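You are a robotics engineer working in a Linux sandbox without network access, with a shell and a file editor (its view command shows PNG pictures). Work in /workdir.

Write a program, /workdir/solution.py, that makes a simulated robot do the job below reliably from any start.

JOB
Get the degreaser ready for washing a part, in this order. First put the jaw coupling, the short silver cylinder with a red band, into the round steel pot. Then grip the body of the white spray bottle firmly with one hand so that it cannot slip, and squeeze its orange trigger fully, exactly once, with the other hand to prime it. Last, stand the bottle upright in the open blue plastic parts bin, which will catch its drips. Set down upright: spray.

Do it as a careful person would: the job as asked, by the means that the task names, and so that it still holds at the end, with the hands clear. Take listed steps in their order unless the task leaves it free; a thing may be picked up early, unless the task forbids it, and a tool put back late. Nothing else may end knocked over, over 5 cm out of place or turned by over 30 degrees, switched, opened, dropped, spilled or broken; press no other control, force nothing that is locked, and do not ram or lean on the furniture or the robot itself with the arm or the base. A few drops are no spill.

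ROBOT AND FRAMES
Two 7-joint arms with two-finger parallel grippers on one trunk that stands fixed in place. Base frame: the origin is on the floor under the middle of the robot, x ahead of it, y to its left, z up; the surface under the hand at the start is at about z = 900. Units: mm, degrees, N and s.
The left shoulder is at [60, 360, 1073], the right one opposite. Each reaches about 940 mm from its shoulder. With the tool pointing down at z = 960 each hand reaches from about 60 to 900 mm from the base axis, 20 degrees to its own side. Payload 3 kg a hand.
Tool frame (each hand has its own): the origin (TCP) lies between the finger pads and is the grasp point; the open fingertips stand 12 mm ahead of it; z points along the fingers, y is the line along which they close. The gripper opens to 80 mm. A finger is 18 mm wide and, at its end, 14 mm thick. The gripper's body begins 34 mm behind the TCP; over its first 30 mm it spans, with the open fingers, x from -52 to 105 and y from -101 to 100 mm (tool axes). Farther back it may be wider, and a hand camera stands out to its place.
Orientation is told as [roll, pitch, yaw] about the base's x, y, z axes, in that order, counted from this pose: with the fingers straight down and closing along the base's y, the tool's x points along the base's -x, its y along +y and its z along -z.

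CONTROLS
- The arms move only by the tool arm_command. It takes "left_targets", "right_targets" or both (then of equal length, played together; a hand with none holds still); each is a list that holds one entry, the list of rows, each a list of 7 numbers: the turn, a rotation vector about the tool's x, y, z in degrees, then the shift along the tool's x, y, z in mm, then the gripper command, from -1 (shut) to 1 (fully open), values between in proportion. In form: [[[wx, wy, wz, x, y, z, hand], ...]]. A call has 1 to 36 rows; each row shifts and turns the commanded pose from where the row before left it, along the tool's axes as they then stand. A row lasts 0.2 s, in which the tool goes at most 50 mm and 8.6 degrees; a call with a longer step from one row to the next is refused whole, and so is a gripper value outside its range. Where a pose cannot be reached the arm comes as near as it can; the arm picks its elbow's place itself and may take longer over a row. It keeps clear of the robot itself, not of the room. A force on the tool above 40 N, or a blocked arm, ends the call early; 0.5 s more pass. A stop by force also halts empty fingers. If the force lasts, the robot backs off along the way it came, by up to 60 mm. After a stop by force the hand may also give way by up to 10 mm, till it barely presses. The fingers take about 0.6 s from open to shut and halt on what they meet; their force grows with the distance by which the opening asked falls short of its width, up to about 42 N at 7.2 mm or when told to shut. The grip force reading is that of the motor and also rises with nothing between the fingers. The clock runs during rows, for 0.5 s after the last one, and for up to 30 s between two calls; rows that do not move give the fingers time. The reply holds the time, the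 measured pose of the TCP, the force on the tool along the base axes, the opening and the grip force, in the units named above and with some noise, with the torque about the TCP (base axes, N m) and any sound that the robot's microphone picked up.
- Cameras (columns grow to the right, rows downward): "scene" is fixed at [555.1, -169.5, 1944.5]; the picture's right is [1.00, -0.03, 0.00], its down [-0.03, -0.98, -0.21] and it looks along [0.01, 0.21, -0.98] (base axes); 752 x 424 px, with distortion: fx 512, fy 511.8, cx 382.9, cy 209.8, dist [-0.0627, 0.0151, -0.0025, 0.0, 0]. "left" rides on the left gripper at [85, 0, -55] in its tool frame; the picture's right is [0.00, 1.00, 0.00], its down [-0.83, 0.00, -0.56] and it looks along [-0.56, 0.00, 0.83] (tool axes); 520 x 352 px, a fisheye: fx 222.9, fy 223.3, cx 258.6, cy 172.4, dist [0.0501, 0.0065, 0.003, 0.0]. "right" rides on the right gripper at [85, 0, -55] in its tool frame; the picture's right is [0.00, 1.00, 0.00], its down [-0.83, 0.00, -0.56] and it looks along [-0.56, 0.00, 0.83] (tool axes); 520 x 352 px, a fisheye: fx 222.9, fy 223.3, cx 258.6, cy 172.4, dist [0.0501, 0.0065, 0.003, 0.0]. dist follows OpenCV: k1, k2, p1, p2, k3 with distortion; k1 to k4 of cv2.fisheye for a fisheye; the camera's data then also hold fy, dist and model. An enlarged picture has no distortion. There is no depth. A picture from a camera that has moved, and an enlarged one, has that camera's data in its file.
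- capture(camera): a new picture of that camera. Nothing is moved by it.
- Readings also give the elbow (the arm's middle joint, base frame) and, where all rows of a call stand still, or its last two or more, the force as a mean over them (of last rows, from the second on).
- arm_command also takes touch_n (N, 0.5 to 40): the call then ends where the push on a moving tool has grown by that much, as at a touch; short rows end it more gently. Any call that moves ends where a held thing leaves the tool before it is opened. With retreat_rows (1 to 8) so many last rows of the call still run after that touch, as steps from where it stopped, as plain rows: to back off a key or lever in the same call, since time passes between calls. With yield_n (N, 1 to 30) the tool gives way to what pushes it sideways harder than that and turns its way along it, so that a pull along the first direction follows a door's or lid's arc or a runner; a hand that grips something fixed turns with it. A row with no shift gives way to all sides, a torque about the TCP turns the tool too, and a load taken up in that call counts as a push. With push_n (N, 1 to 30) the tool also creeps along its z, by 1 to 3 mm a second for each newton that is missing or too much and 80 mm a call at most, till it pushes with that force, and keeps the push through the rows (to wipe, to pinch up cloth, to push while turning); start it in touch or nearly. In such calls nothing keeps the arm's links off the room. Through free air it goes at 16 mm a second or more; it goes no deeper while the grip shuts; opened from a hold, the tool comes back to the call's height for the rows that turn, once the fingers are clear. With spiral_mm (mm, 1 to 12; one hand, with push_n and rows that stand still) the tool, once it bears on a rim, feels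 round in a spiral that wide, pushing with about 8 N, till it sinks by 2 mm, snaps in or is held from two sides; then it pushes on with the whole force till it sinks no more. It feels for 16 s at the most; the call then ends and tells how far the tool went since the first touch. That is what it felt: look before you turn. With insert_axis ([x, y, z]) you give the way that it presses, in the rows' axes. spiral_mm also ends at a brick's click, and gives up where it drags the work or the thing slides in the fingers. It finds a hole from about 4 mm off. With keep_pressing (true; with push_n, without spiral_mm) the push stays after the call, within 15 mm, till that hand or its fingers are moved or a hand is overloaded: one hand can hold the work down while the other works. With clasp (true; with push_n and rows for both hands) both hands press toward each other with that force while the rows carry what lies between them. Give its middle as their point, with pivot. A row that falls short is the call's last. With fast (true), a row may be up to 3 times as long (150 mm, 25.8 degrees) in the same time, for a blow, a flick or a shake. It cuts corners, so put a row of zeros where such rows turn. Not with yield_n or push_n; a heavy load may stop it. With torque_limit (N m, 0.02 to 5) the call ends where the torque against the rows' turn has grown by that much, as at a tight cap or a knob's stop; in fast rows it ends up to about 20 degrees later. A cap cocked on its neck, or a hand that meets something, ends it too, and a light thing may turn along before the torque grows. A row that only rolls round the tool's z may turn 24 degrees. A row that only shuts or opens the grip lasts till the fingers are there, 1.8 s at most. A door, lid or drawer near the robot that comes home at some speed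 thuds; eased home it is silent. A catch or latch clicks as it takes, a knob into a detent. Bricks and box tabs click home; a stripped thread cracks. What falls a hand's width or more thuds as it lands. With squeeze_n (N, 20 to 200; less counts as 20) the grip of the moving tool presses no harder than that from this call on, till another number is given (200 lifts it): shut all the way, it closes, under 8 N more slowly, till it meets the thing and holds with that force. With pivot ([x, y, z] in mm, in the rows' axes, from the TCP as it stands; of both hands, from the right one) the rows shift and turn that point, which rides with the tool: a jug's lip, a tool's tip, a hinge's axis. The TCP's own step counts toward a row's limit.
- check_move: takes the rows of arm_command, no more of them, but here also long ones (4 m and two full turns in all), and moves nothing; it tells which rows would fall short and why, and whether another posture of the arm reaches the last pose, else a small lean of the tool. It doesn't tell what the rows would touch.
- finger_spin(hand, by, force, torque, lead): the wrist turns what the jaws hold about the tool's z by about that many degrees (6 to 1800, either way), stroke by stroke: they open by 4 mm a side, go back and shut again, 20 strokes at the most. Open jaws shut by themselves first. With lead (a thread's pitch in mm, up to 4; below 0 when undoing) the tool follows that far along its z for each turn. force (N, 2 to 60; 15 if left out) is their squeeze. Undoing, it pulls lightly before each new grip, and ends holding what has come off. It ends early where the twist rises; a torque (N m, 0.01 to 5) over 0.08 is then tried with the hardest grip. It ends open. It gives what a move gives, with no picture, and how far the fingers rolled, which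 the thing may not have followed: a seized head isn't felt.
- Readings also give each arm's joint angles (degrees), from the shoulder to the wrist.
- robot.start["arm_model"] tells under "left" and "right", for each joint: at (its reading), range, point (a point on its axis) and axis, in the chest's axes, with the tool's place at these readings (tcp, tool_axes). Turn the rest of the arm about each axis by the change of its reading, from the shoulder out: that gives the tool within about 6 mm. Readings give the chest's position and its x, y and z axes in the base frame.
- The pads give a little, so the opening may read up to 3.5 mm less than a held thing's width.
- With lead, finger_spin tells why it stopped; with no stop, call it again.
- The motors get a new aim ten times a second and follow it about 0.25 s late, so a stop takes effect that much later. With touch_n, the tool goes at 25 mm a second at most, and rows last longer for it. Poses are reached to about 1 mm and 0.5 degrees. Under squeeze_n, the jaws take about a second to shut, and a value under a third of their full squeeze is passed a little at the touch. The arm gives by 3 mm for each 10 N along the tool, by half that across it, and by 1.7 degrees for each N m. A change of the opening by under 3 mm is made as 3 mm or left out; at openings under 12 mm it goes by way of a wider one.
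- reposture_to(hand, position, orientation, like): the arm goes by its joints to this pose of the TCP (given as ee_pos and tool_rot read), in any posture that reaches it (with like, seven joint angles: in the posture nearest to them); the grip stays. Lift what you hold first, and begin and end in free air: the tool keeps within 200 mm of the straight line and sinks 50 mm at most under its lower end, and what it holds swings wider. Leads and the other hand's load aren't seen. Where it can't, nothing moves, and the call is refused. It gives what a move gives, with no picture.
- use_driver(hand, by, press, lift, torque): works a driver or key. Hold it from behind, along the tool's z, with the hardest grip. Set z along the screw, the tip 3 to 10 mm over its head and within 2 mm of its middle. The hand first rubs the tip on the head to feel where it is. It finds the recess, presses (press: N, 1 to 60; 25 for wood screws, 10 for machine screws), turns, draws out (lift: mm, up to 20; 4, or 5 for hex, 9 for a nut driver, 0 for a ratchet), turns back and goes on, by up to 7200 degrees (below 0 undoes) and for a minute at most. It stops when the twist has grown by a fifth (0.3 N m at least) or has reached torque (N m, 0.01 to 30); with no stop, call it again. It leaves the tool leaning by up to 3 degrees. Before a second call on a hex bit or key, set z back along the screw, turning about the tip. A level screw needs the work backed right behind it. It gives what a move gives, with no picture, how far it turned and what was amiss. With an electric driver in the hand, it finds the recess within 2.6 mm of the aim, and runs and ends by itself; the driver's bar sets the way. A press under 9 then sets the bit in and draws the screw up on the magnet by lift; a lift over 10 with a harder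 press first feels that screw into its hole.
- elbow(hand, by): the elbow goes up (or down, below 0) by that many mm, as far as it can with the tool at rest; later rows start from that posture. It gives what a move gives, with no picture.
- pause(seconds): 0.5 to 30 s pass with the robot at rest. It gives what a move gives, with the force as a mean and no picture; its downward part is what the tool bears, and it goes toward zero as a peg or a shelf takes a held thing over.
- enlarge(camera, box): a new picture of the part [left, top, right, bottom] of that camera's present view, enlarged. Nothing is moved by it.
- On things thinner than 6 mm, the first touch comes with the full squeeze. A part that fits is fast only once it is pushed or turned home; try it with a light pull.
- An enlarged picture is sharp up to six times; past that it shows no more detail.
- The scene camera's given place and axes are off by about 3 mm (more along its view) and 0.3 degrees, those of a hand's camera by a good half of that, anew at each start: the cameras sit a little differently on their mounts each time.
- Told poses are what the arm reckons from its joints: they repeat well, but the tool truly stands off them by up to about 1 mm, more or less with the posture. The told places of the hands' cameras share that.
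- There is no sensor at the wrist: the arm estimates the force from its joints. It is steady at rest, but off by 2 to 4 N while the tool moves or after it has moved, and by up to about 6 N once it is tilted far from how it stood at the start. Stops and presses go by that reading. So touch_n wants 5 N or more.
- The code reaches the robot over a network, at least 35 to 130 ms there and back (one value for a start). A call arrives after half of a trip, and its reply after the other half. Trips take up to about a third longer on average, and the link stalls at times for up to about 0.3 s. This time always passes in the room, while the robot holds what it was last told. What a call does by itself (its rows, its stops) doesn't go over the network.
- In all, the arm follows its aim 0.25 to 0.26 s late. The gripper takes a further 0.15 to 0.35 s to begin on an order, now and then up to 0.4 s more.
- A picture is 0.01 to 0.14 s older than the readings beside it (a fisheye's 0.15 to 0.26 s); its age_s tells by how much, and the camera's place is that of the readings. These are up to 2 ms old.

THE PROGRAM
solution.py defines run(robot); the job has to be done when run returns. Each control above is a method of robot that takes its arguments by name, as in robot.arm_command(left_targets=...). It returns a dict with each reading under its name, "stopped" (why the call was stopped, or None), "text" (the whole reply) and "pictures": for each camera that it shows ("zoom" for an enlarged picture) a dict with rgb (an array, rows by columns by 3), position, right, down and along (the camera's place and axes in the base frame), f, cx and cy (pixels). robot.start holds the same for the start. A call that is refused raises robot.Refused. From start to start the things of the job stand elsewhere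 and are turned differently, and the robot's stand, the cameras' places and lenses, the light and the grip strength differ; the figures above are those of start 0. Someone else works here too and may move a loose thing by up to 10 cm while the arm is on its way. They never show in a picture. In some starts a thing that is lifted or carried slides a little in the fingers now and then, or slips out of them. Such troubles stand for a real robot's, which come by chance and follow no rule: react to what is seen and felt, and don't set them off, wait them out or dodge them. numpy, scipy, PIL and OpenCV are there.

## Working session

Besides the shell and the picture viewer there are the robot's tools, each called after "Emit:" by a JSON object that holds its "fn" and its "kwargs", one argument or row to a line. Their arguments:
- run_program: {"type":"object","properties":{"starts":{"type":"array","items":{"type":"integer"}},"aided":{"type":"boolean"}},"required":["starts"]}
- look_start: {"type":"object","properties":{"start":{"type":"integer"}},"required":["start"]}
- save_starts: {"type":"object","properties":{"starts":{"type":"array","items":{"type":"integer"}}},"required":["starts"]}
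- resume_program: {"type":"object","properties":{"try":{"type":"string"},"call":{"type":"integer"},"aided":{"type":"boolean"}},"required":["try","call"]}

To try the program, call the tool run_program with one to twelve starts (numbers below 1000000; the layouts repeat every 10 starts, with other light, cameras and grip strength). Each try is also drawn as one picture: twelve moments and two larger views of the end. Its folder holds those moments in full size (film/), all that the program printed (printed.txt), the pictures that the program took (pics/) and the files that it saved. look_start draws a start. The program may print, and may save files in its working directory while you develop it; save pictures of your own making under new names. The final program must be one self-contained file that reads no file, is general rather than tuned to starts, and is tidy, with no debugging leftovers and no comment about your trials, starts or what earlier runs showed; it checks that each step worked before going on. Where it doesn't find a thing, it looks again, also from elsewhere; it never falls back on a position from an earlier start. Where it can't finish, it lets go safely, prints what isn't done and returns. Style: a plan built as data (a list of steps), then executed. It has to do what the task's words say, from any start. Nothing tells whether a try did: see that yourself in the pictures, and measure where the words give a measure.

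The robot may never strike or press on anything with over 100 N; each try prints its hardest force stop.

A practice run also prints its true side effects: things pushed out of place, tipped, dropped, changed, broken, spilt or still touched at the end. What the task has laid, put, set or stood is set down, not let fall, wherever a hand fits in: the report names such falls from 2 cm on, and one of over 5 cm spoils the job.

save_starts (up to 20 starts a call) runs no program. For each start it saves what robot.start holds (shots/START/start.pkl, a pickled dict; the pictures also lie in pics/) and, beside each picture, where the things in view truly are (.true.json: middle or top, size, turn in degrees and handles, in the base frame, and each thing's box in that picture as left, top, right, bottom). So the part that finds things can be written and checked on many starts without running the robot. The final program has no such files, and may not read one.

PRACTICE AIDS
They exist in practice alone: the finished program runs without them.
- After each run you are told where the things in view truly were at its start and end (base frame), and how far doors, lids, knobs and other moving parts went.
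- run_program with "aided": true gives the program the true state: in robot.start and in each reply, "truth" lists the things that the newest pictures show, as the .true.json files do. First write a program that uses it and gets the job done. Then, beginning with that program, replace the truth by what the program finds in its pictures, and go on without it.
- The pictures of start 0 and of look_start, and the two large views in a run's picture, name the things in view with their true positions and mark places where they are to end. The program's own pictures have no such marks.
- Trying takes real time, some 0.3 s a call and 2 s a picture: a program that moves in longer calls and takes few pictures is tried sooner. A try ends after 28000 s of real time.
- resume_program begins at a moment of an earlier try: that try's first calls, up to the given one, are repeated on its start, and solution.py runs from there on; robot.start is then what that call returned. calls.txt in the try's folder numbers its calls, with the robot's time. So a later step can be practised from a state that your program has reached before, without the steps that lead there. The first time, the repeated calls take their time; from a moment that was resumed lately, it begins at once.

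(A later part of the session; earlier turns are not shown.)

```bash
cd /workdir && cat src/40_planner.py
```

```text
# --------------------------------------------------------------------------------------------
# Choosing hands, grips and places
# --------------------------------------------------------------------------------------------

# A part that is gripped: the openings with which the fingers go round it and let go of it, the
# openings that they read on it, and how far below the grip they go in
Part = namedtuple("Part", "name entry loose widths dip")
HUB = Part("coupling", WIDE_OPEN, 42.0, (33.0, 58.0), 0.0)
NECK = Part("bottle's neck", 58.0, 41.0, (24.0, 37.0), 7.0)
HEAD = Part("bottle's head", 62.0, 46.0, (16.0, 30.0), 0.0)
BODY = Part("bottle's body", WIDE_OPEN, WIDE_OPEN, (46.0, 62.0), 0.0)
TRIGGER = Part("fully drawn trigger", WIDE_OPEN, WIDE_OPEN, (42.0, 53.5), 0.0)

# Where the pads' middle goes in the thing's frame, the hand's heading against the thing's yaw,
# its tilt, and a cost for a grip that is less sure
Grip = namedtuple("Grip", "part u z turn tilt cost", defaults=[0.0])
CARRYING_GRIPS = {
    "coupling": [Grip(HUB, 0, 51, 0, 90), Grip(HUB, 0, 52, 0, 75, cost=5.0)],
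    "bottle": [Grip(NECK, 0, 190, side * turn, tilt)
               for side in (-1, 1) for turn, tilt in ((81, 20), (70, 18), (58, 13), (48, 9))]
              + [Grip(HEAD, 0, 255, 0, 42, cost=6.0), Grip(HEAD, 6, 258, 180, 54, cost=6.0)],
}
BODY_GRIP = Grip(BODY, -27, 98, 0, 30)
TRIGGER_GRIPS = [Grip(TRIGGER, 15.5, 205.5, side * 90, 15) for side in (-1, 1)]

# The actions. A hand comes to its standoff straight from its parking pose, or from overhead.
Grasp = namedtuple("Grasp", "hand grip overhead")
Carry = namedtuple("Carry", "thing grasp source target container")
Prime = namedtuple("Prime", "hold squeeze")

CONTAINER = {"coupling": "pot", "bottle": "bin"}
LIFTS = {"coupling": (105.0, 300.0), "bottle": (32.0, 70.0, 116.0)}
STANDOFF = 110.0  # from where a hand goes straight in
PAD_MIDDLE = 3.0  # ahead of the TCP
MIDDLE_HEADING = 45.0  # of those that a wrist can turn to
CARRY_COST = 12.0
# More room and slack than the least: asked of the next action, of later ones, and of one under way
MARGIN_NOW, MARGIN_LATER, MARGIN_AT_A_PINCH = 3.0, 7.0, -2.5


def grip_pose(place, grip, near=MIDDLE_HEADING):
    heading = wrap(place[..., 3] + grip.turn, near)
    fingers = tool_axes(heading, np.full_like(heading, grip.tilt))[..., 2]
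    pads = place[..., :3] + grip.u * unit(place[..., 3]) + [0.0, 0.0, grip.z]
    return poses(pads - PAD_MIDDLE * fingers, heading, grip.tilt)


def held_place(pose, grip):
    """The place of a thing that a hand at this pose holds."""
    place = np.array([0.0, 0.0, 0.0, wrap(pose[3] - grip.turn)])
    place[:3] = (pose - grip_pose(place, grip))[:3]
    return place


def load_balls(name, grip):
    """Balls that cover a gripped thing, in the tool's axes."""
    pose, balls = grip_pose(np.zeros(4), grip), LOAD_BALLS[name]
    return np.column_stack([(balls[:, :3] - pose[:3]) @ tool_axes(pose[3], pose[4]), balls[:, 3]])


def turned_about(points, yaws):
    """Places at each of the points with each of the yaws."""
    return np.array([(*point[:3], yaw) for point in points for yaw in yaws], float).reshape(-1, 4)


def places_inside(name, container):
    """The ways in which a thing may stand in its container."""
    if name == "coupling":
        return turned_about([container[:3] + [0, 0, POT_FLOOR]], range(-120, 121, 15))
    yaws = [container[3] + end + skew for end in (0, 180) for skew in range(-36, 37, 12)]
    return turned_about([container[:3] + [0, 0, BIN_FLOOR]], yaws)


def moves_in(target, overhead, outer, inner):
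    """The moves to a pose, with what they must keep clear of before and after the standoff."""
    before = backed(target, STANDOFF)
    return [(raised(before, overhead), outer, None), (before, outer, None), (target, inner, None)]


def way_over(carry, joints, start, bench, margin=0.0):
    """Waypoints that take a held thing over its target, no higher than need be; or None.

    Where the arm can't lift it that high on the spot, it climbs on the way.
    """
    (hand, grip, _), bench = carry.grasp, bench.without(carry.thing)
    load, down = load_balls(carry.thing, grip), grip_pose(carry.target, grip)
    inside = bench.without("pot") if carry.container == "pot" else bench
    lifts = LIFTS[carry.thing]
    for lift, at_once in [(lift, np.inf) for lift in lifts] + [(lifts[-1], lifts[0])]:
        over = raised(down, lift)
        up = raised(start, min(over[2] - start[2], at_once))
        lifted, cost = hand.arm.trace(joints, start, [(up, bench, load)], margin)
        hanging = on_tool(load, over[None, :3], tool_axes(over[None, 3], over[None, 4]))
        if np.isfinite(cost[0]) and bench.gap(hanging, table=False)[0] > MIN_GAP + margin:
            then = [(down, inside, None), (backed(down, STANDOFF), inside, None)]
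            way = hand.arm.route(lifted, up, over, bench, load, then, margin)
            if way is not None:
                return [up, *way]
    return None


def workable(carry, bench):
    """Whether a whole carry can be made by its parked hand."""
    hand, grip, overhead = carry.grasp
    target, bench = grip_pose(carry.source, grip), bench.beside(hand.other)
    moves = moves_in(target, overhead, bench, bench.without(carry.thing))
    joints, cost = hand.arm.trace(hand.joints, hand.pose, moves)
    return np.isfinite(cost[0]) and way_over(carry, joints, target, bench, MARGIN_NOW) is not None


def reach(hand, grip, name, places, bench, margin, inner=None, lift=0.0):
    """The ways in which a parked hand gets to grip a thing at the places, and can lift it.

    Gives for each way the number of the place, the overhead, the joints at the end and a cost.
    """
    targets = grip_pose(places, grip)
    offset = targets[:, :3] - hand.arm.shoulder
    outward = np.degrees(np.arctan2(offset[:, 1], offset[:, 0]))
    likely = (abs(wrap(targets[:, 3] - outward)) < 110.0) & (np.linalg.norm(offset, axis=1) < 1000.0)
    overheads = [OVERHEAD] if margin >= MARGIN_LATER else [OVERHEAD, 0.0]
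    number, overhead = np.tile(np.flatnonzero(likely), len(overheads)), np.repeat(overheads, likely.sum())
    outer, inner = bench.with_thing(name, places[:, None]).cases(number), (inner or bench).cases(number)
    moves = moves_in(targets[number], overhead, outer, inner) + [(raised(targets[number], lift), inner, None)]
    joints, cost = hand.arm.trace(hand.joints, hand.pose, moves, margin)
    cost += np.where(overhead > 0, 0.0, 1.0) + (grip.cost + hand.blame[grip] ** 3) / 2
    found = np.isfinite(cost)
    return number[found], overhead[found], joints[found], cost[found]


class Relay:
    """The carries that can bring a thing from where it is into its container.

    The places are the thing's present one, free spots on the bench (if asked for) and the goals.
    """

    def __init__(self, name, hands, bench, over_spots):
        self.name, self.hands, self.bench = name, hands, bench.without(name)
        now, round_thing = bench.things[name], name == "coupling"
        self.sources = turned_about([now], range(-120, 121, 15) if round_thing else [now[3]])
        spots = plane_grid((480, 860), (-330, 340), TABLE_Z, 45.0).reshape(-1, 3)
        self.spots = turned_about(spots[(self.bench.floor_room(spots) > 80.0) & over_spots],
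                                  range(-90, 91, 45) if round_thing else range(-180, 180, 20))
        self.goals = places_inside(name, bench.things[CONTAINER[name]])
        self.places = np.vstack([self.sources, self.spots, self.goals])
        number = np.arange(len(self.places))
        self.is_source = number < len(self.sources)
        self.is_goal = number >= len(self.sources) + len(self.spots)
        self.links = [self._links(hand, grip) for hand in hands for grip in CARRYING_GRIPS[name]]

    def _links(self, hand, grip):
        """The places that a hand can serve with a grip, and the cost of each carry between them."""
        name, bench, lifts = self.name, self.bench.beside(hand.other), LIFTS[self.name]
        inside, rim = (bench.without("pot"), lifts[0]) if name == "coupling" else (bench, lifts[-1])
        ways = [reach(hand, grip, name, self.sources, bench, MARGIN_NOW, lift=lifts[0]),
                reach(hand, grip, name, self.spots, bench, MARGIN_LATER, lift=lifts[0]),
                reach(hand, grip, name, self.goals, bench, MARGIN_NOW, inside, rim)]
        ways[1][0][:] += len(self.sources)
        ways[2][0][:] += len(self.sources) + len(self.spots)
        served, overhead, joints, cost = map(np.concatenate, zip(*ways))
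        costs = CARRY_COST + cost[:, None] + cost + 0.5 * cdist(joints, joints, "cityblock")
        costs[cdist(joints, joints, "chebyshev") > 2.4] = np.inf
        return hand, grip, served, overhead, costs

    def spread(self, ending):
        """The cost from each place on, given the cost of ending up at each."""
        ahead = ending.copy()
        for _ in range(3):
            for _, _, served, _, costs in self.links:
                np.minimum.at(ahead, served, (costs + ahead[served]).min(1, initial=np.inf))
        return ahead

    def to_container(self):
        return self.spread(np.where(self.is_goal, 0.0, np.inf))

    def first_carries(self, ahead):
        """The carries from the present place that leave least to do, each with the whole cost."""
        options = []
        for (hand, grip, served, overhead, costs), last in product(self.links, (True, False)):
            allowed = self.is_source[served, None] & ~self.is_source[served] & (self.is_goal[served] == last)
            total = np.where(allowed, costs + ahead[served], np.inf)
            for best in np.argsort(total, axis=None)[:3]:
                i, j = np.unravel_index(best, total.shape)
                carry = Carry(self.name, Grasp(hand, grip, overhead[i]), *self.places[served[[i, j]]],
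                              CONTAINER[self.name] if last else None)
                options.append((total[i, j], carry))
        return options

    def primings(self, places, margin):
        """For each of the places, the cost of priming the bottle there, and the way to do it."""
        least, ways = np.full(len(places), np.inf), [None] * len(places)
        for holder, squeezer in (self.hands, self.hands[::-1]):
            held, overhead, joints, cost = reach(holder, BODY_GRIP, "bottle", places, self.bench.beside(squeezer), margin)
            balls = holder.arm.balls(joints)
            balls[:, -len(HAND_BALLS):, 3] -= margin  # the room between the two hands never varies
            bench = self.bench.with_arm(balls)
            for grip in TRIGGER_GRIPS:
                for i, over, _, more in zip(*reach(squeezer, grip, "bottle", places[held], bench, margin)):
                    if cost[i] + more < least[held[i]]:
                        least[held[i]] = cost[i] + more
                        ways[held[i]] = Prime(Grasp(holder, BODY_GRIP, overhead[i]), Grasp(squeezer, grip, over))
        return least, ways

    def to_container_primed(self):
        """The cost from each free spot on, for a bottle that has yet to be primed."""
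        cost = np.full(len(self.places), np.inf)
        cost[~self.is_source & ~self.is_goal] = self.primings(self.spots, MARGIN_LATER)[0]
        ahead = self.spread(cost + np.minimum(self.to_container(), 10 * CARRY_COST))
        return np.where(self.is_goal, np.inf, ahead)
```

```bash
cd /workdir && cat src/50_job.py src/60_plan.py
```

```text
# --------------------------------------------------------------------------------------------
# Doing the work
# --------------------------------------------------------------------------------------------

LOOKOUTS = [(520.0, 200.0, 1330.0, -20.0, 90.0), (640.0, 400.0, 1310.0, 10.0, 90.0)]  # left; mirrored
LOOK_FROM = {"coupling": (STANDOFF, 45.0), "bottle": (STANDOFF, 75.0, 45.0, 20.0)}
COUPLING_FLATS, COUPLING_SEATED = 38.0, 44.0  # held wider than the latter, it may twist out
FINGERS_IN_POT = 14.0  # how far the TCP gets below the pot's rim, with the coupling held by its flats
SLIDE_AT_MOST = 30.0
FIRM, TOUCH, SET_DOWN = 12.0, 8.0, 10.0

# How a hand that has gone in gets out again: its opening, the height that it first drops to, the way back
Exit = namedtuple("Exit", "opening height back")


def within(value, limits):
    return limits[0] <= value <= limits[1]


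class Job:
    """The robot's hands, what it knows of the bench, and its skills."""

    def __init__(self, robot):
        self.robot = robot
        self.hands = [Hand(robot, "left"), Hand(robot, "right")]
        self.hands[0].other, self.hands[1].other = self.hands[::-1]
        self.postures = deque(PARKED_POSTURES)
        self.bench = None
        self.potted = self.squeezed = self.primed = False
        self.exits = {}  # of the hands that have gone in to a thing, in the order of going in
        self.tried = []  # the grasps of the present action
        self.carrier = None

    # ---- Looking ----

    def view(self, camera):
        return View(self.robot.capture(camera=camera)["pictures"][camera])

    def all_views(self):
        self.hands[0].settle()
        return {camera: self.view(camera) for camera in ("scene", "left", "right")}

    def sharpen(self, name, matches, views):
        """Measure a thing again in enlarged pictures."""
        cameras, sharp = {view: camera for camera, view in views.items()}, []
        for view, _, place in (match for match in matches if match[0] in cameras):
            pixels = view.project(placed(THINGS[name].outline, place))
            middle, half = (pixels.min(0) + pixels.max(0)) / 2, 0.7 * np.ptp(pixels, axis=0).max()
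            box = np.clip([middle - half, middle + half], 0, view.rgb.shape[1::-1]).astype(int)
            if np.ptp(box, axis=0).min() > 20:
                reply = self.robot.enlarge(camera=cameras[view], box=box.ravel().tolist())
                zoom = View(reply["pictures"]["zoom"], view.wood)
                sharp.append((zoom, *THINGS[name].measure(zoom, THINGS[name].confirm(zoom, place)[1])))
        return [match for match in sharp if match[1] > FAINT] or matches

    def survey(self):
        """Take both hands out of the way and find the things and the free room."""
        self.tried = []
        for hand in self.hands:
            self.park(hand)
        views = self.all_views()
        seen = list(views.values())
        found = {name: identify(name, seen) for name in THINGS if name != "coupling" or not self.potted}
        if found["bottle"]:
            found["bottle"] = self.sharpen("bottle", found["bottle"], views)
        for lookout in LOOKOUTS:
            for hand in self.hands:
                if not all(found.values()):
                    hand.move(hand.on_own_side(lookout))
                    hand.settle()
                    seen.append(self.view(hand.name))
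                    hand.move(hand.parking)
                    found = {name: matches or identify(name, seen) for name, matches in found.items()}
        missing = [name for name, matches in found.items() if not matches]
        if missing:
            raise Setback("not found: " + ", ".join(missing))
        self.bench = Bench.mapped({name: mean_place(matches) for name, matches in found.items()}, seen)

    def look_for_changes(self, *names):
        """Look round the things' last places without moving. Tells whether any has been moved."""
        views, moved = list(self.all_views().values()), False
        for name in names:
            last = self.bench.things[name]
            matches = identify(name, views, last)
            if matches and apart(mean_place(matches), last) > 20.0:
                self.bench.things[name], moved = mean_place(matches), True
        return moved

    def sight(self, hand, name):
        """A thing's place as the hand's camera shows it; None if it isn't near its last place."""
        hand.settle()
        view, thing, last = self.view(hand.name), THINGS[name], self.bench.things[name]
        score, place = thing.measure(view, last)
        if score < FAINT:
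            score, place = thing.measure(view, thing.confirm(view, last)[1])
        return place if score >= FAINT else None

    def track(self, hand, name):
        """Measure a thing's place again. Tells whether it is still there."""
        place = self.sight(hand, name)
        if place is not None:
            self.bench.things[name] = place
        return place is not None

    # ---- Going about ----

    def obstacles(self, hand):
        return self.bench.beside(hand.other)

    def park(self, hand):
        start, goal = hand.pose, hand.parking
        if np.linalg.norm(goal - start) > 15.0:
            way = self.bench and hand.arm.route(hand.joints, start, goal, self.obstacles(hand))
            for pose in way or [raised(start, max(goal[2] - start[2], 0.0)), goal]:
                hand.move(pose)
        hand.take_posture(self.postures[0])

    def reach_for(self, grasp, name, yaw=None):
        """Bring open fingers round a thing, looking at it again and again on the way in."""
        hand, grip, overhead = grasp
        self.tried.append(grasp)

        def target():
            place = self.bench.things[name]
            pose = grip_pose(place if yaw is None else np.append(place[:3], yaw), grip)
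            return raised(pose, -grip.part.dip)

        obstacles = self.obstacles(hand)
        moves = moves_in(raised(target(), grip.part.dip), overhead, obstacles, obstacles.without(name))
        if np.isinf(hand.arm.trace(hand.joints, hand.pose, moves)[1][0]):
            raise DeadEnd(f"no clear way to the {name}")
        hand.open_to(grip.part.entry)
        hand.move(moves[0][0])
        for standoff in LOOK_FROM[name]:
            self.exits[hand] = Exit(grip.part.entry, np.inf, STANDOFF - standoff)
            hand.move(backed(target(), standoff), LOADED if standoff == STANDOFF else SLOW)
            if not self.track(hand, name):
                raise Setback(f"the {name} is no longer where it was")
        self.exits[hand] = Exit(grip.part.entry, np.inf, STANDOFF)
        if hand.feel(target(), TOUCH) > 4.0:
            raise Setback(f"touched something on the way to the {grip.part.name}")
        place = self.sight(hand, name)
        if place is None or apart(place, self.bench.things[name]) > 12.0:
            raise Setback(f"the {name} has shifted")

    def withdraw(self):
        """Set down whatever is carried, let go, and draw the hands back, the last one first."""
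        hand, self.carrier = self.carrier, None
        if hand is not None:
            hand.settle()
            if hand.holds():
                hand.feel(raised(hand.pose, -300.0), SET_DOWN)
        while self.exits:
            hand, way = self.exits.popitem()
            hand.open_to(way.opening)
            hand.move(raised(hand.pose, min(way.height - hand.pose[2], 0.0)), CREEP)
            hand.move(backed(hand.pose, way.back), SLOW)

    # ---- Carrying ----

    def take_coupling(self, carry):
        hand = carry.grasp.hand
        self.reach_for(carry.grasp, "coupling", yaw=carry.source[3])
        hand.shut()
        for _ in range(3):
            if hand.width < COUPLING_SEATED:
                return
            turned = hand.pose + np.outer([40, -40, 25, -25], [0, 0, 0, 1, 0])
            clear = self.obstacles(hand).without("coupling")
            moves = [(turned, clear, None), (backed(turned, STANDOFF), clear, None)]
            _, cost = hand.arm.trace(hand.joints, hand.pose, moves)
            if np.isinf(cost.min()):
                return
            hand.open_to(76.0)
            hand.move(turned[np.argmin(cost + [0, 0, 1, 1])], LOADED)
            hand.shut()

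    def take_bottle(self, carry):
        hand, grip, _ = carry.grasp
        self.reach_for(carry.grasp, "bottle")
        self.exits[hand] = Exit(grip.part.loose, np.inf, STANDOFF)
        if grip.part.dip:
            hand.open_to(grip.part.loose)
            hand.move(raised(hand.pose, grip.part.dip), CREEP)
        hand.shut()

    def way_for(self, carry):
        """The carry, with its target turned if need be, and its waypoints from here; or two Nones."""
        hand = carry.grasp.hand
        for margin, turn in product((0.0, MARGIN_AT_A_PINCH), (0.0, 20.0, -20.0)):
            turned = carry._replace(target=carry.target + [0.0, 0.0, 0.0, turn])
            way = way_over(turned, hand.joints, hand.pose, self.obstacles(hand), margin)
            if way is not None:
                return turned, way
        return None, None

    def lower(self, hand, goal):
        """Lower a held thing till it touches. Tells whether that was near the goal; if not, it is raised again."""
        start = hand.pose
        if hand.feel(goal, SET_DOWN) < SLIDE_AT_MOST + 8.0:
            return True
        hand.move(start, SLOW)
        return False

    def lower_into_pot(self, carry):
        hand, grip, _ = carry.grasp

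        def over_pot(height):
            pose = grip_pose(np.append(self.bench.things["pot"][:3], carry.target[3]), grip)
            return raised(pose, height - pose[2])

        rim = TABLE_Z + POT_HEIGHT
        depth = FINGERS_IN_POT - 0.9 * max(hand.width - COUPLING_FLATS, 0.0) - (90.0 - grip.tilt) / 6.0
        for clearance in (18.0, 12.0):
            if not self.track(hand, "pot"):
                hand.move(raised(hand.pose, grip_pose(carry.target, grip)[2] + LIFTS["coupling"][0] - hand.pose[2]), SLOW)
                return False
            hand.move(over_pot(rim + COUPLING_HEIGHT + clearance), SLOW)
        return self.lower(hand, over_pot(rim - depth))

    def deliver(self, carry):
        """Stand the held thing on its target, following a container that is moved. Tells whether it did."""
        hand, grip, _ = carry.grasp
        for _ in range(3):
            if carry.container is not None:
                carry = carry._replace(target=np.append(self.bench.things[carry.container][:2], carry.target[2:]))
            carry, way = self.way_for(carry)
            if way is None:
                return False
            for pose in way:
                hand.move(pose, SLOW if pose is way[0] else LOADED)
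            if not hand.holds():
                raise Setback(f"the {carry.thing} has slipped out")
            if carry.container == "pot":
                if self.lower_into_pot(carry):
                    return True
                self.look_for_changes("pot")
            elif carry.container is None or not self.look_for_changes("bin"):
                if self.lower(hand, raised(grip_pose(carry.target, grip), -8.0)):
                    return True
        return False

    def carry(self, carry):
        (hand, grip, _), name = carry.grasp, carry.thing
        (self.take_coupling if name == "coupling" else self.take_bottle)(carry)
        if not within(hand.width, grip.part.widths):
            raise Setback(f"the {grip.part.name} isn't between the fingers")
        source = np.append(self.bench.things[name][:3], held_place(hand.pose, grip)[3])
        if self.way_for(carry)[1] is None:
            raise DeadEnd(f"no clear way on with the {name}")
        self.carrier, height = hand, hand.pose[2] + BIN_FLOOR if grip.part is NECK else np.inf
        self.exits[hand] = Exit(max(grip.part.loose, hand.width + 4.0), height, STANDOFF)
        if not self.deliver(carry):
            self.deliver(carry._replace(target=source, container=None))
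            raise Setback(f"the {name} couldn't be set down where it was meant to go")
        if not hand.holds():
            raise Setback(f"the {name} has slipped out")
        self.carrier = None
        self.bench.things[name] = held_place(hand.pose, grip)
        self.bench.things[name][2] = carry.target[2]
        self.withdraw()
        if not self.track(hand, name):
            raise Setback(f"the {name} doesn't stand where it was set down")
        if carry.container == "pot":
            self.potted = self.track(hand, "pot") and apart(self.bench.things["pot"], self.bench.things[name]) < 20.0

    # ---- Priming ----

    def prime(self, way):
        holder, squeezer = way.hold.hand, way.squeeze.hand
        self.reach_for(way.hold, "bottle")
        if not within(holder.shut(), BODY.widths) or holder.squeeze < FIRM:
            raise Setback("the bottle's body isn't held firmly")
        self.reach_for(way.squeeze, "bottle")
        holder.settle()
        if not within(holder.width, BODY.widths) or holder.squeeze < FIRM:
            raise Setback("the bottle's body is no longer held firmly")
        middle = squeezer.pose
        squeezer.move(grip_pose(self.bench.things["bottle"], way.squeeze.grip._replace(u=12.5)), CREEP)
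        self.squeezed = True
        if squeezer.shut() > TRIGGER.widths[1]:
            squeezer.shut()
        self.primed = within(squeezer.width, TRIGGER.widths)
        self.squeezed = squeezer.width >= TRIGGER.widths[0]
        squeezer.open_to(WIDE_OPEN)
        squeezer.move(middle, CREEP)
        self.withdraw()


# --------------------------------------------------------------------------------------------
# The plan
# --------------------------------------------------------------------------------------------

def best_carry(job, options, at_most=np.inf):
    """The cheapest of the (cost, carry) options that can be made in full; or None."""
    options = sorted(options, key=lambda option: option[0])
    return next((carry for cost, carry in options if cost < at_most and workable(carry, job.bench)), None)


def carry_to_container(job, name):
    """A carry straight into the container if there is a fair one, else the first of several."""
    for over_spots, at_most in ((False, 3.3 * CARRY_COST), (True, np.inf)):
        relay = Relay(name, job.hands, job.bench, over_spots)
        carry = best_carry(job, relay.first_carries(relay.to_container()), at_most)
        if carry is not None:
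            return carry
    return None


def next_for_coupling(job):
    """Carry the coupling on; where the bottle is in the way, that is stood aside first."""
    carry = carry_to_container(job, "coupling")
    if carry is None:
        relay = Relay("bottle", job.hands, job.bench, over_spots=True)
        room = np.minimum(*(apart(relay.places, job.bench.things[name]) for name in ("coupling", "pot")))
        ahead = relay.to_container_primed() + 4 * CARRY_COST * ramp(room, 280.0, 130.0)
        carry = best_carry(job, relay.first_carries(ahead))
    return carry


def next_for_priming(job):
    """Prime the bottle where it stands, or first stand it where both hands get at it with ease."""
    if job.squeezed:
        raise Setback("the trigger didn't go fully home, and may not be squeezed again")
    relay = Relay("bottle", job.hands, job.bench, over_spots=False)
    (cost,), (priming,) = relay.primings(relay.sources, MARGIN_NOW)
    if cost < 2.5 * CARRY_COST:
        return priming
    relay = Relay("bottle", job.hands, job.bench, over_spots=True)
    return best_carry(job, relay.first_carries(relay.to_container_primed())) or priming


def next_for_bin(job):
    return carry_to_container(job, "bottle")


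def bottle_in_bin(job):
    bottle, parts_bin = job.bench.things["bottle"], job.bench.things["bin"]
    offset = bottle[:3] - parts_bin[:3]
    return (abs(offset @ unit(parts_bin[3])) < BIN_HALF_LENGTH - 35.0
            and abs(offset @ unit(parts_bin[3] + 90.0)) < BIN_HALF_WIDTH - 25.0)


Step = namedtuple("Step", "aim is_done next_action")

PLAN = [
    Step("put the jaw coupling into the pot", lambda job: job.potted, next_for_coupling),
    Step("hold the bottle and squeeze its trigger once", lambda job: job.primed, next_for_priming),
    Step("stand the bottle in the bin", bottle_in_bin, next_for_bin),
]
SKILLS = {Carry: Job.carry, Prime: Job.prime}
MOST_ACTIONS, MOST_SETBACKS = 20, 8


def recover(job, setback):
    """Let go of everything and note what has moved, so that the hands can leave safely."""
    print("Setback:", setback)
    for hand, grip, _ in job.tried:
        hand.blame[grip] += getattr(setback, "blame", 1)
    try:
        job.withdraw()
        if job.bench is not None:
            job.look_for_changes(*job.bench.things)
    except (Setback, job.robot.Refused) as trouble:
        print("While letting go:", trouble)


def run(robot):
    job, steps, actions, setbacks = Job(robot), list(PLAN), 0, 0
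    while setbacks <= MOST_SETBACKS:
        try:
            job.survey()
            while steps and steps[0].is_done(job):
                print("Done:", steps.pop(0).aim)
            if not steps or actions == MOST_ACTIONS or setbacks == MOST_SETBACKS:
                break
            action, actions = steps[0].next_action(job), actions + 1
            if action is None:
                job.postures.rotate()
                raise Setback("found no way to reach the things from this posture")
            SKILLS[type(action)](job, action)
            for hand in job.hands:
                hand.blame.clear()
        except (Setback, robot.Refused) as setback:
            recover(job, setback)
            setbacks += 1
    for step in steps:
        print("Not done:", step.aim)
```

```bash
cd /workdir && cat build.sh && cat dev/wrap.py && cat /tmp/exp.py && cat dev/t_plan.py dev/util.py dev/t_level.py dev/slips.py
```

```text
#!/bin/bash
# build.sh [dev]
cd /workdir; cat src/*.py > solution.py; [ "$1" = dev ] && cat dev/wrap.py >> solution.py; python -m py_compile solution.py; wc -l solution.py


# ======== development logging only ========
import time as _time, pickle as _pickle, builtins as _b, traceback as _tb
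_log=open('log.txt','w',buffering=1); _T={}; _now=[0.0]; _n=[0]
def L(*a): _b.print(f'[{_n[0]:3d} {_now[0]:5.0f}]',*a,file=_log)
def print(*a): L('PRINT',*a); _b.print(*a)
_NAMES={'jaw coupling':'coupling','oil pot':'pot','degreaser spray':'bottle','blue parts bin':'bin'}
def _truth(r):
    for t in r.get('truth') or []:
        n=_NAMES.get(t['name'])
        if t['name']=='degreaser spray trigger': _T['trigger']=t['now']
        if not n: continue
        c=t.get('centre',t.get('top')); z=t['foot_top_z'][0] if 'foot_top_z' in t else 900.
        p=np.array([c[0],c[1],z,t['yaw']],float)
        if n=='bottle': p[3]=(p[3]+360)%360-180; p[:2]-=3.0*unit(p[3])[:2]
        if n=='bin': p[3]=wrap(p[3]-90)
        _C[n]=np.array(c,float); _T[n]=p; _T[n+'_tilt']=t.get('tilt',0)
def _err(n,p):
    if n not in _T: return ''
    e=p-_T[n]; e[3]=wrap(e[3]) if n in('bottle','bin') else 0
    return f'err {np.round(e,1).tolist()} tilt {_T[n+"_tilt"]}'
class _Robot:
    def __init__(s,r): s._r=r; s.start=r.start; s.Refused=r.Refused; s.pics=[]; _truth(r.start)
    def __getattr__(s,k):
        def f(**kw):
            _n[0]+=1; r=getattr(s._r,k)(**kw); _now[0]=r.get('time_s',_now[0]); _truth(r)
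            if r.get('stopped') and 'as much as was asked' not in r['stopped']: L('STOP',r['stopped'])
            for line in r['text'].splitlines():
                if line.startswith('heard') or 'leant' in line: L(line)
            if r.get('pictures'): s.pics.append((_n[0],k,kw,r['pictures'],dict(_T)))
            return r
        return f
def _patch(cls,name,after):
    f=getattr(cls,name)
    def g(self,*a,**k):
        t=_time.process_time(); r=f(self,*a,**k); after(self,r,_time.process_time()-t,*a,**k); return r
    setattr(cls,name,g)
_patch(Job,'survey',lambda s,r,t: [L('survey',n,np.round(p).tolist(),_err(n,p)) for n,p in s.bench.things.items()]+[L('  cpu',round(t,1),'joints',[np.round(np.degrees(h.joints)).tolist() for h in s.hands])])
_patch(Job,'sight',lambda s,r,t,h,n,*a: L('track',h.name,n,r is not None,np.round(s.bench.things[n] if r is None else r).tolist(),_err(n,s.bench.things[n] if r is None else r),'tcp z',h.pose[2]))
_patch(Job,'look_for_changes',lambda s,r,t,*ns: L('changes',r,[(n,_err(n,s.bench.things[n])) for n in ns]))
_patch(Hand,'shut',lambda s,r,t: L('shut',s.name,r,s.squeeze))
_patch(Hand,'feel',lambda s,r,t,goal,force: L('feel',s.name,'left',round(r,1),'z',s.pose[2],'w',s.width,s.reading[s.name+'_force']))
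class _Free:
    def cases(s,c): return s
    def gap(s,b,table=True): return np.full(len(b),999.)
_mv=Hand.move
def _move(self,goal,step=FAST):
    far=np.linalg.norm(goal-self.pose)>60
    if far: j,c=self.arm.trace(self.joints,self.pose,[(goal,_Free(),None)]); 
    try: _mv(self,goal,step)
    finally:
        if far: L('move',self.name,np.round(goal).tolist(),'off',round(float(np.linalg.norm(goal-self.pose)),1),'dq',np.round(np.degrees(abs(self.joints-j[0]).max())),'w',self.width)
Hand.move=_move
def _G(g): return f'{g.hand.name} {g.grip.part.name.split()[-1]} turn {g.grip.turn} tilt {g.grip.tilt} over {g.overhead:.0f}'
def _say(a):
    _cur[0]=a
    if isinstance(a,Carry): return f'CARRY {a.thing} {_G(a.grasp)} {np.round(a.source).tolist()} -> {np.round(a.target).tolist()} {a.container}'
    return f'PRIME {_G(a.hold)} | {_G(a.squeeze)}'
_cur=[None]; _C={}; _last=[None]
_snd=Hand._send
def _send(self,rows,**o):
    r=_snd(self,rows,**o); a=_cur[0]
    if isinstance(a,Carry) and a.grasp.hand is self and a.thing in _C and self.grip_order==-1:
        rel=(_C[a.thing]-self.pose[:3])@np.array([unit(self.pose[3]),unit(self.pose[3]+90),[0,0,1]]).T
        now=np.array([*rel,_T[a.thing+'_tilt']])
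        if _last[0] is None or abs(now-_last[0]).max()>1.9: L('  inhand',np.round(now).tolist(),'z',self.pose[2],'w',self.width); _last[0]=now
    return r
Hand._send=_send
for _k,_f in list(SKILLS.items()):
    SKILLS[_k]=lambda job,a,_f=_f:(L(_say(a)),_f(job,a))
_run=run
def run(robot):
    r=_Robot(robot)
    try: _run(r)
    except Exception: L(_tb.format_exc()); raise
    finally:
        for p in r.pics:
            for pic in p[3].values(): pic['rgb']=cv2.imencode('.png',pic['rgb'])[1]
        _pickle.dump(r.pics,open('pics.pkl','wb'))

def _bottle(r):
    for t in r.get('truth') or []:
        if t['name']=='degreaser spray':
            p=np.array([*t['centre'][:2],900.,wrap(t['yaw']+180)]); p[:2]-=3*unit(p[3])[:2]
            return p,t['centre'][2],t.get('tilt',0)
def run(robot):
    job=Job(robot); job.survey(); rng=np.random.default_rng(int(robot.start['left_ee_pos'][0]*10+robot.start['right_ee_pos'][1]*10)%1000)
    def state(h):
        p,z,t=_bottle(h.reading); rel=(np.array([p[0],p[1],z])-h.pose[:3])@np.array([unit(h.pose[3]+180),unit(h.pose[3]+270),[0,0,1]]).T
        return np.round([*rel,t,h.width]).astype(int)
    n=0
    while n<8:
        for h in job.hands: job.park(h)
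        place,_,tilt=_bottle(robot.capture(camera='scene')); job.bench.things['bottle']=place.copy()
        if tilt>3: print('TIPPED'); return
        opts=[]
        for h in job.hands:
            ob=job.obstacles(h)
            for turn in range(-90,91,15):
                g=Grip(NECK,0,197,turn+180,180); t=grip_pose(place,g); mv=moves_in(t,150,ob,ob.without('bottle'))
                c=h.arm.trace(h.joints,h.pose,mv+[(raised(t,116),ob.without('bottle'),None),(backed(raised(t,116),100),ob.without('bottle'),None)],5)[1][0]
                if np.isfinite(c): opts.append((c+rng.uniform(0,3),turn,h,t,mv,g))
        if not opts: print('no grip'); return
        _,turn,h,t,mv,g=min(opts,key=lambda o:o[0]); print('grip',h.name,turn,end=': ')
        h.open_to(58); h.move(mv[0][0]); h.move(backed(raised(t,-12),110)); first=True
        while n<8:
            place,_,tilt=_bottle(h.reading); t=grip_pose(place,g,t[3]); t0=raised(t,-12)
            if tilt>2 or abs(wrap(t[3]-h.pose[3]))>12: h.move(backed(h.pose,90),SLOW); break
            h.move(backed(t0,25),LOADED)
            if apart(_bottle(h.reading)[0],place)>6: h.move(backed(t0,110)); print('moved'); break
            h.move(t0,SLOW); h.open_to(38); h.move(t,CREEP); t=backed(t,-18); h.move(t,CREEP)
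            n+=1; h.shut(); s0=last=state(h); lift=(32,116)[n%2]; up=raised(t,lift); event=False
            try:
                for k,p in enumerate((up,backed(up,100),up)):
                    h.move(p,SLOW); s=state(h)
                    if first and k==0: print(s0.tolist(),s.tolist(),end=' '); first=False; last=s
                    if abs(s-last)[2:].max()>1 and (k or abs(s-last)[2:].max()>2): print(f'[{n}.{k} lift {lift} {s.tolist()}]',end=' '); event=True
                    last=s
                h.feel(raised(t,-5),10)
            except Setback as e: print(f'[{n} OUT lift {lift} {state(h).tolist()}]',end=' '); event=True
            h.open_to(38); a=state(h); h.move(backed(t0,-8),CREEP); h.open_to(70); b=state(h); h.move(backed(t0,25),SLOW)
            if event or b[3]>1: print('rel',a.tolist(),b.tolist(),state(h).tolist(),end=' ')
            else: print('.',end='')
        print()
    h.move(backed(h.pose,80),SLOW)
import sys; sys.path.insert(0,'dev')
from util import *
g=load(); globals().update(g)
class R: pass
def fake(i):
    d,T=shot(i); r=R(); r.start=d; job=Job(r)
    job.bench=Bench.mapped(T,[View(p) for p in d['pictures'].values()])
    # the start pictures are partly hidden by the arms: use true clutter instead
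    th=[]
    for c in ['scene','left','right']: th+=json.load(open(f'/workdir/shots/{i}/pics/000_{c}.true.json'))['things']
    grid=plane_grid(BENCH_X,BENCH_Y,TABLE_Z,5.0); cl=np.zeros(grid.shape[:2],np.uint8)
    for t in th:
        if t['name'] not in NAMES and 'trigger' not in t['name'] and 'centre' in t: cl[apart(grid,t['centre'])<42]=1
    cl[grid[...,1]>390]=1
    job.bench.room=5*cv2.distanceTransform(1-cl,cv2.DIST_L2,5)
    for h in job.hands:
        empty=Bench({},job.bench.room*0+999)
        j,c=h.arm.trace(h.joints,h.pose,[(raised(h.pose,max(1290-h.pose[2],0)),empty,None),(h.parking,empty,None)])
        h.reading=dict(d); h.reading[h.name+'_joint angles']=np.degrees(j[0]); h.reading[h.name+'_ee_pos']=h.parking[:3]
    return job
def G(g): return f'{g.hand.name} {g.grip.part.name.split()[-1]} turn {g.grip.turn} tilt {g.grip.tilt} over {g.overhead:.0f}'
def say(a):
    if type(a).__name__=='Carry': return f'carry {a.thing} {G(a.grasp)} {np.round(a.source)} -> {np.round(a.target)} {a.container}'
    return f'prime {G(a.hold)} | {G(a.squeeze)}'
if __name__=='__main__':
  for i in map(int,sys.argv[1:]):
    job=fake(i); print('== start',i,{k:np.round(v).tolist() for k,v in job.bench.things.items()})
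    steps=list(PLAN)
    for n in range(8):
        while steps and steps[0].is_done(job): steps.pop(0)
        if not steps: break
        t=time.time()
        try: a=steps[0].next_action(job)
        except Setback as e: print('  ',e); break
        if a is None: print('   NO PLAN'); break
        print('  ',say(a),round(time.time()-t,1),'s')
        if type(a).__name__=='Carry':
            job.bench.things[a.thing]=a.target
            if a.container=='pot': job.potted=True; del job.bench.things['coupling']
        else: job.primed=True
import json,pickle,glob,os,sys,time
import numpy as np, cv2
def load(*parts):
    g={}
    src=''.join(open(p).read() for p in sorted(glob.glob('/workdir/src/*.py')) if not parts or os.path.basename(p)[:2] in parts)
    open('/tmp/cat_src.py','w').write(src)
    exec(compile(src,'/tmp/cat_src.py','exec'),g); return g
NAMES={'jaw coupling':'coupling','oil pot':'pot','degreaser spray':'bottle','blue parts bin':'bin'}
def places(things):
    out={}
    for t in things:
        n=NAMES.get(t['name'])
        if not n: continue
        c=t.get('centre',t.get('top')); z=t['foot_top_z'][0] if 'foot_top_z' in t else 900.
        p=np.array([c[0],c[1],z,t['yaw']],float)
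        if n=='bottle':
            p[3]=(p[3]+360)%360-180; p[:2]-=3.0*np.array([np.cos(np.radians(p[3])),np.sin(np.radians(p[3]))])
        if n=='bin': p[3]=(p[3]-90+180)%360-180
        out[n]=p
    return out
def shot(i):
    d=pickle.load(open(f'/workdir/shots/{i}/start.pkl','rb')); T=[]
    for c in ['scene','left','right']: T+=json.load(open(f'/workdir/shots/{i}/pics/000_{c}.true.json'))['things']
    return d,places(T)
import sys; sys.path.insert(0,'dev')
from t_plan import *
def hd(a): return wrap(a-45)+45
def gp(place,grip):
    heading=hd(place[...,3]+grip.turn)
    fingers=tool_axes(heading,np.full_like(heading,grip.tilt))[...,2]
    pads=place[...,:3]+grip.u*unit(place[...,3])+[0,0,grip.z]
    return poses(pads-3*fingers,heading,grip.tilt)
def bk(pose,by): return poses(pose[...,:3]-by*tool_axes(pose[...,3],pose[...,4])[...,2],pose[...,3],pose[...,4])
def ok(hand,j0,grip,places,bench,lift):
    t=gp(places,grip); res=np.full(len(places),np.inf)
    outer=bench.with_thing('bottle',places[:,None])
    for over in (150,0):
        b=bk(t,110); mv=[(raised(b,over),outer,None),(b,outer,None),(t,bench,None),(raised(t,lift),bench,None)]
        j,c=hand.arm.trace(j0,hand.parking,mv,3.0); res=np.minimum(res,c)
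    return res
turns=[s*t for s in(-1,1) for t in (90,75,60,48)]
for i in range(10):
    job=fake(i); T=job.bench.things; bench=job.bench.without('bottle','coupling')
    print('== layout',i,np.round(T['bottle']).tolist(),np.round(T['bin']).tolist())
    goals=places_inside('bottle',T['bin'])
    for h in job.hands:
      b=bench.beside(h.other)
      for pn,post in enumerate(PARKED_POSTURES):
        j0=np.radians(post)
        j0,_=h.arm.trace(j0,h.parking+[1,0,0,0,0],[(h.parking,Bench({},job.bench.room*0+999),None)])
        out=[]
        for flip in (0,1):
            for turn in turns+([0,20,-20] if flip else []):
                gr=Grip(NECK,0,197,turn+180*flip,180*flip)
                s=ok(h,j0,gr,T['bottle'][None],b,32)[0]; gl=ok(h,j0,gr,goals,b,116).min()
                if np.isfinite(s): out.append(f"{'F' if flip else 'N'}{turn}{'*' if np.isfinite(gl) else ''}({s:.0f})")
        print('  ',h.name[0],pn,' '.join(out))
import sys,re,glob
for f in sorted(sum((glob.glob(f'runs/{p}*/log.txt') for p in sys.argv[1:]),[])):
    out=[];cur=None
    for l in open(f):
        t=l[12:].strip()
        if t.startswith('CARRY'):
            w=t.split(); cur=dict(n=f'{w[3][:4]}{w[5]}/{w[7]}>{w[-1][:3]}',first=None,last=None,ev='',w=0); out.append(cur)
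        elif t.startswith('PRIME'): cur=None; out.append(dict(n='PRIME',first=None,ev=''))
        elif cur is None: continue
        elif t.startswith('inhand'):
            v=eval(re.search(r'\[.*?\]',t)[0]); z=float(re.search(r'z ([\d.]+)',t)[1]); w=float(t.split()[-1])
            if cur['first'] is None: cur['first']=v; cur['z0']=z
            if w>12 and 'OUT' not in cur['ev']: cur['last']=v
            elif 'OUT' in cur['ev'] and '@' not in cur['ev']: cur['ev']+=f'@{z-cur["z0"]:.0f} t{v[3]:.0f}'
        elif t.startswith('shut'): cur['w']=t.split()[2]
        elif 'left the tool' in t and t.startswith('STOP'): cur['ev']+='OUT'
    s=[]
    for c in out:
        if c['n']=='PRIME': s.append('P')
        elif c['first'] is not None:
            d=c['first'][2]-c['last'][2] if c['last'] else 0
            s.append(f"{c['n']}[w{c['w']}{f' slid{d:.0f}' if d>2 else ''} {c['ev']}]".replace(' ]',']'))
    print(f.split('/')[1],' '.join(s))
```

```bash
cd /workdir && ls runs | tail -40; cat dev/sheet.py dev/pp.py; nproc; free -g
```

```text
015_start6
016_start22
016_start26
016_start30
016_start31
016_start32
016_start33
016_start34
016_start35
016_start36
016_start37
016_start38
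016_start39
017_start9
018_start9
019_start26
019_start34
019_start37
019_start39
019_start40
019_start41
019_start42
019_start44
019_start45
019_start46
019_start47
019_start49
020_start9
021_start13
021_start22
021_start23
021_start26
021_start34
021_start35
021_start37
021_start38
021_start39
021_start41
021_start42
021_start44
import sys; sys.path.insert(0,'dev')
from util import *
g=load(); globals().update(g)
def sheet(items,out,cols=3):
    ims=[]
    for label,pic,draw in items:
        im=pic['rgb'][...,::-1].copy(); v=View(pic)
        for pts in draw:
            px=v.project(pts); px=px[(px>-50).all(1)]
            if len(px)>2: cv2.polylines(im,[cv2.convexHull(px.astype(np.int32))],True,(0,255,0),1)
        s=min(520/im.shape[1],352/im.shape[0]); im=cv2.resize(im,None,fx=s,fy=s)
        pad=np.zeros((352,520,3),np.uint8); pad[:im.shape[0],:im.shape[1]]=im[:352,:520]
        cv2.putText(pad,label,(5,20),0,0.6,(0,255,255),2); ims.append(pad)
    while len(ims)%cols: ims.append(np.zeros_like(ims[0]))
    cv2.imwrite(out,np.vstack([np.hstack(ims[i:i+cols]) for i in range(0,len(ims),cols)]))
# pp.py run_folder out.png call,call,... : a sheet of the program's pictures
import sys,pickle,cv2,numpy as np
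P=pickle.load(open(sys.argv[1]+'/pics.pkl','rb')); want=list(map(int,sys.argv[3].split(',')))
ims=[]
for n,k,kw,pics,T in P:
    if n in want:
        for c,p in pics.items():
            im=cv2.imdecode(p['rgb'],1)[...,::-1].copy(); im=cv2.resize(im,(520,int(im.shape[0]*520/im.shape[1]))); 
            pad=np.zeros((352,520,3),np.uint8); pad[:min(352,len(im))]=im[:352]
            cv2.putText(pad,f'{n} {c}',(5,20),0,0.6,(0,255,255),2); ims.append(pad)
while len(ims)%3: ims.append(np.zeros_like(ims[0]))
cv2.imwrite(sys.argv[2],np.vstack([np.hstack(ims[i:i+3]) for i in range(0,len(ims),3)]))
2
               total        used        free      shared  buff/cache   available
Mem:               3           0           3           0           0           3
Swap:              0           0           0
```

```bash
cd /workdir && for d in runs/021*; do echo "== $d"; cut -c1-260 $d/printed.txt | head -8; done
```

```text
== runs/021_start13
grip right -90: [-20, 0, -63, 1, 13] [-22, -1, -63, 3, 11] ...
grip left -90: [-19, 0, -62, 1, 14] [-22, -1, -62, 3, 11] .[5.0 lift 116 [-22, 0, -63, 3, 11]] rel [-20, 1, -65, 1, 38] [-15, 2, -44, 0, 70] [22, 4, -49, 0, 70] 
grip right -45: [-12, 0, -63, 1, 27] [-10, 0, -63, 2, 27] .[7.0 lift 116 [-17, 1, -64, 2, 16]] rel [-16, 7, -64, 1, 38] [-6, 7, -45, 1, 70] [28, 5, -50, 0, 70] [8.0 lift 32 [-17, 1, -63, 2, 17]] rel [-17, 7, -64, 2, 38] [-5, 5, -45, 0, 70] [28, 4, -50, 0, 70] 
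== runs/021_start22
grip right 0: [-18, 0, -63, 1, 18] [-16, 0, -63, 2, 17] ...
grip right -15: [-18, 0, -63, 0, 16] [-17, 1, -64, 1, 16] .....
== runs/021_start23
grip right -90: [-20, 0, -63, 2, 12] [-21, 0, -63, 3, 12] .
grip right -90: [-18, 1, -62, 1, 15] [-21, 1, -63, 3, 11] .[3.0 lift 116 [-21, 0, -63, 3, 12]] rel [-21, 4, -62, 3, 37] [-17, -1, -46, 1, 70] [14, 1, -50, 0, 70] ..Traceback (most recent call last):
  File "<frozen runpy>", line 203, in _run_module_as_main
  File "<frozen runpy>", line 88, in _run_code
  File "solution.py", line 1465, in run
    h.move(t0,SLOW); h.open_to(38); h.move(t,CREEP); t=backed(t,-18); h.move(t,CREEP)
== runs/021_start26
grip left -60: [-11, -1, -61, 2, 28] [-11, 0, -61, 1, 28] .[2.1 lift 32 [-21, 0, -64, 2, 13]] rel [-19, 3, -64, 2, 38] [-11, -1, -50, 0, 70] [22, -1, -50, 0, 70] rel [-27, -8, -79, 12, 38] [-13, -2, -46, 15, 70] [-3, -22, -52, 6, 70] 
TIPPED
== runs/021_start34
grip right -45: [-13, 0, -62, 1, 27] [-12, 1, -62, 1, 27] ....[5.0 lift 116 [-19, 0, -64, 0, 15]] rel [-16, 5, -64, 3, 38] [-7, -1, -44, 0, 70] [27, 0, -51, 0, 70] [6.0 lift 32 [-6, 0, -64, 4, 27]] rel [-6, 3, -64, 4, 38] [14, -1, -51, 0, 70] [46, -2, -50, 0, 
  File "<frozen runpy>", line 203, in _run_module_as_main
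  File "<frozen runpy>", line 88, in _run_code
  File "solution.py", line 1465, in run
    h.move(t0,SLOW); h.open_to(38); h.move(t,CREEP); t=backed(t,-18); h.move(t,CREEP)
    ~~~~~~^^^^^^^^^
== runs/021_start35
grip right 75: [-20, 1, -62, 2, 11] [-21, 1, -62, 3, 11] ........
== runs/021_start37
grip right 0: [-18, 1, -63, 0, 16] [-18, 0, -63, 1, 16] ........
== runs/021_start38
grip right 30: [-17, 0, -63, 1, 16] [-16, 1, -63, 2, 16] ....Traceback (most recent call last):
  File "<frozen runpy>", line 203, in _run_module_as_main
  File "<frozen runpy>", line 88, in _run_code
  File "solution.py", line 1465, in run
    h.move(t0,SLOW); h.open_to(38); h.move(t,CREEP); t=backed(t,-18); h.move(t,CREEP)
    ~~~~~~^^^^^^^^^
== runs/021_start39
grip right 90: [-22, 0, -62, 2, 11] [-22, 0, -63, 3, 11] ..[3.0 lift 116 [-22, 0, -63, 3, 11]] [3 OUT lift 116 [-23, -1, -62, 3, 11]] Traceback (most recent call last):
  File "<frozen runpy>", line 203, in _run_module_as_main
  File "<frozen runpy>", line 88, in _run_code
  File "solution.py", line 1475, in run
    h.open_to(38); a=state(h); h.move(backed(t0,-8),CREEP); h.open_to(70); b=state(h); h.move(backed(t0,25),SLOW)
                               ~~~~~~^^^^^^^^^^^^^^^^^^^^^
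== runs/021_start41
grip right -45: [-14, 1, -62, 1, 25] [-12, 1, -63, 3, 24] ..[3.1 lift 116 [-18, 0, -64, 1, 17]] rel [-17, 7, -62, 2, 38] [-3, 0, -45, 0, 70] [28, 0, -50, 0, 70] .[5.0 lift 116 [-10, 1, -64, 4, 24]] [5 OUT lift 116 [-11, 1, -64, 4, 24]] rel [-9, 7, -64, 5, 38] 
  File "<frozen runpy>", line 203, in _run_module_as_main
  File "<frozen runpy>", line 88, in _run_code
  File "solution.py", line 1463, in run
    h.move(backed(t0,25),LOADED)
    ~~~~~~^^^^^^^^^^^^^^^^^^^^^^
== runs/021_start42
grip right -30: [-17, -1, -64, 1, 17] [-16, 0, -64, 2, 16] ........
== runs/021_start44
grip right -15: [-17, 0, -63, 1, 17] [-16, -1, -64, 2, 17] ........
```

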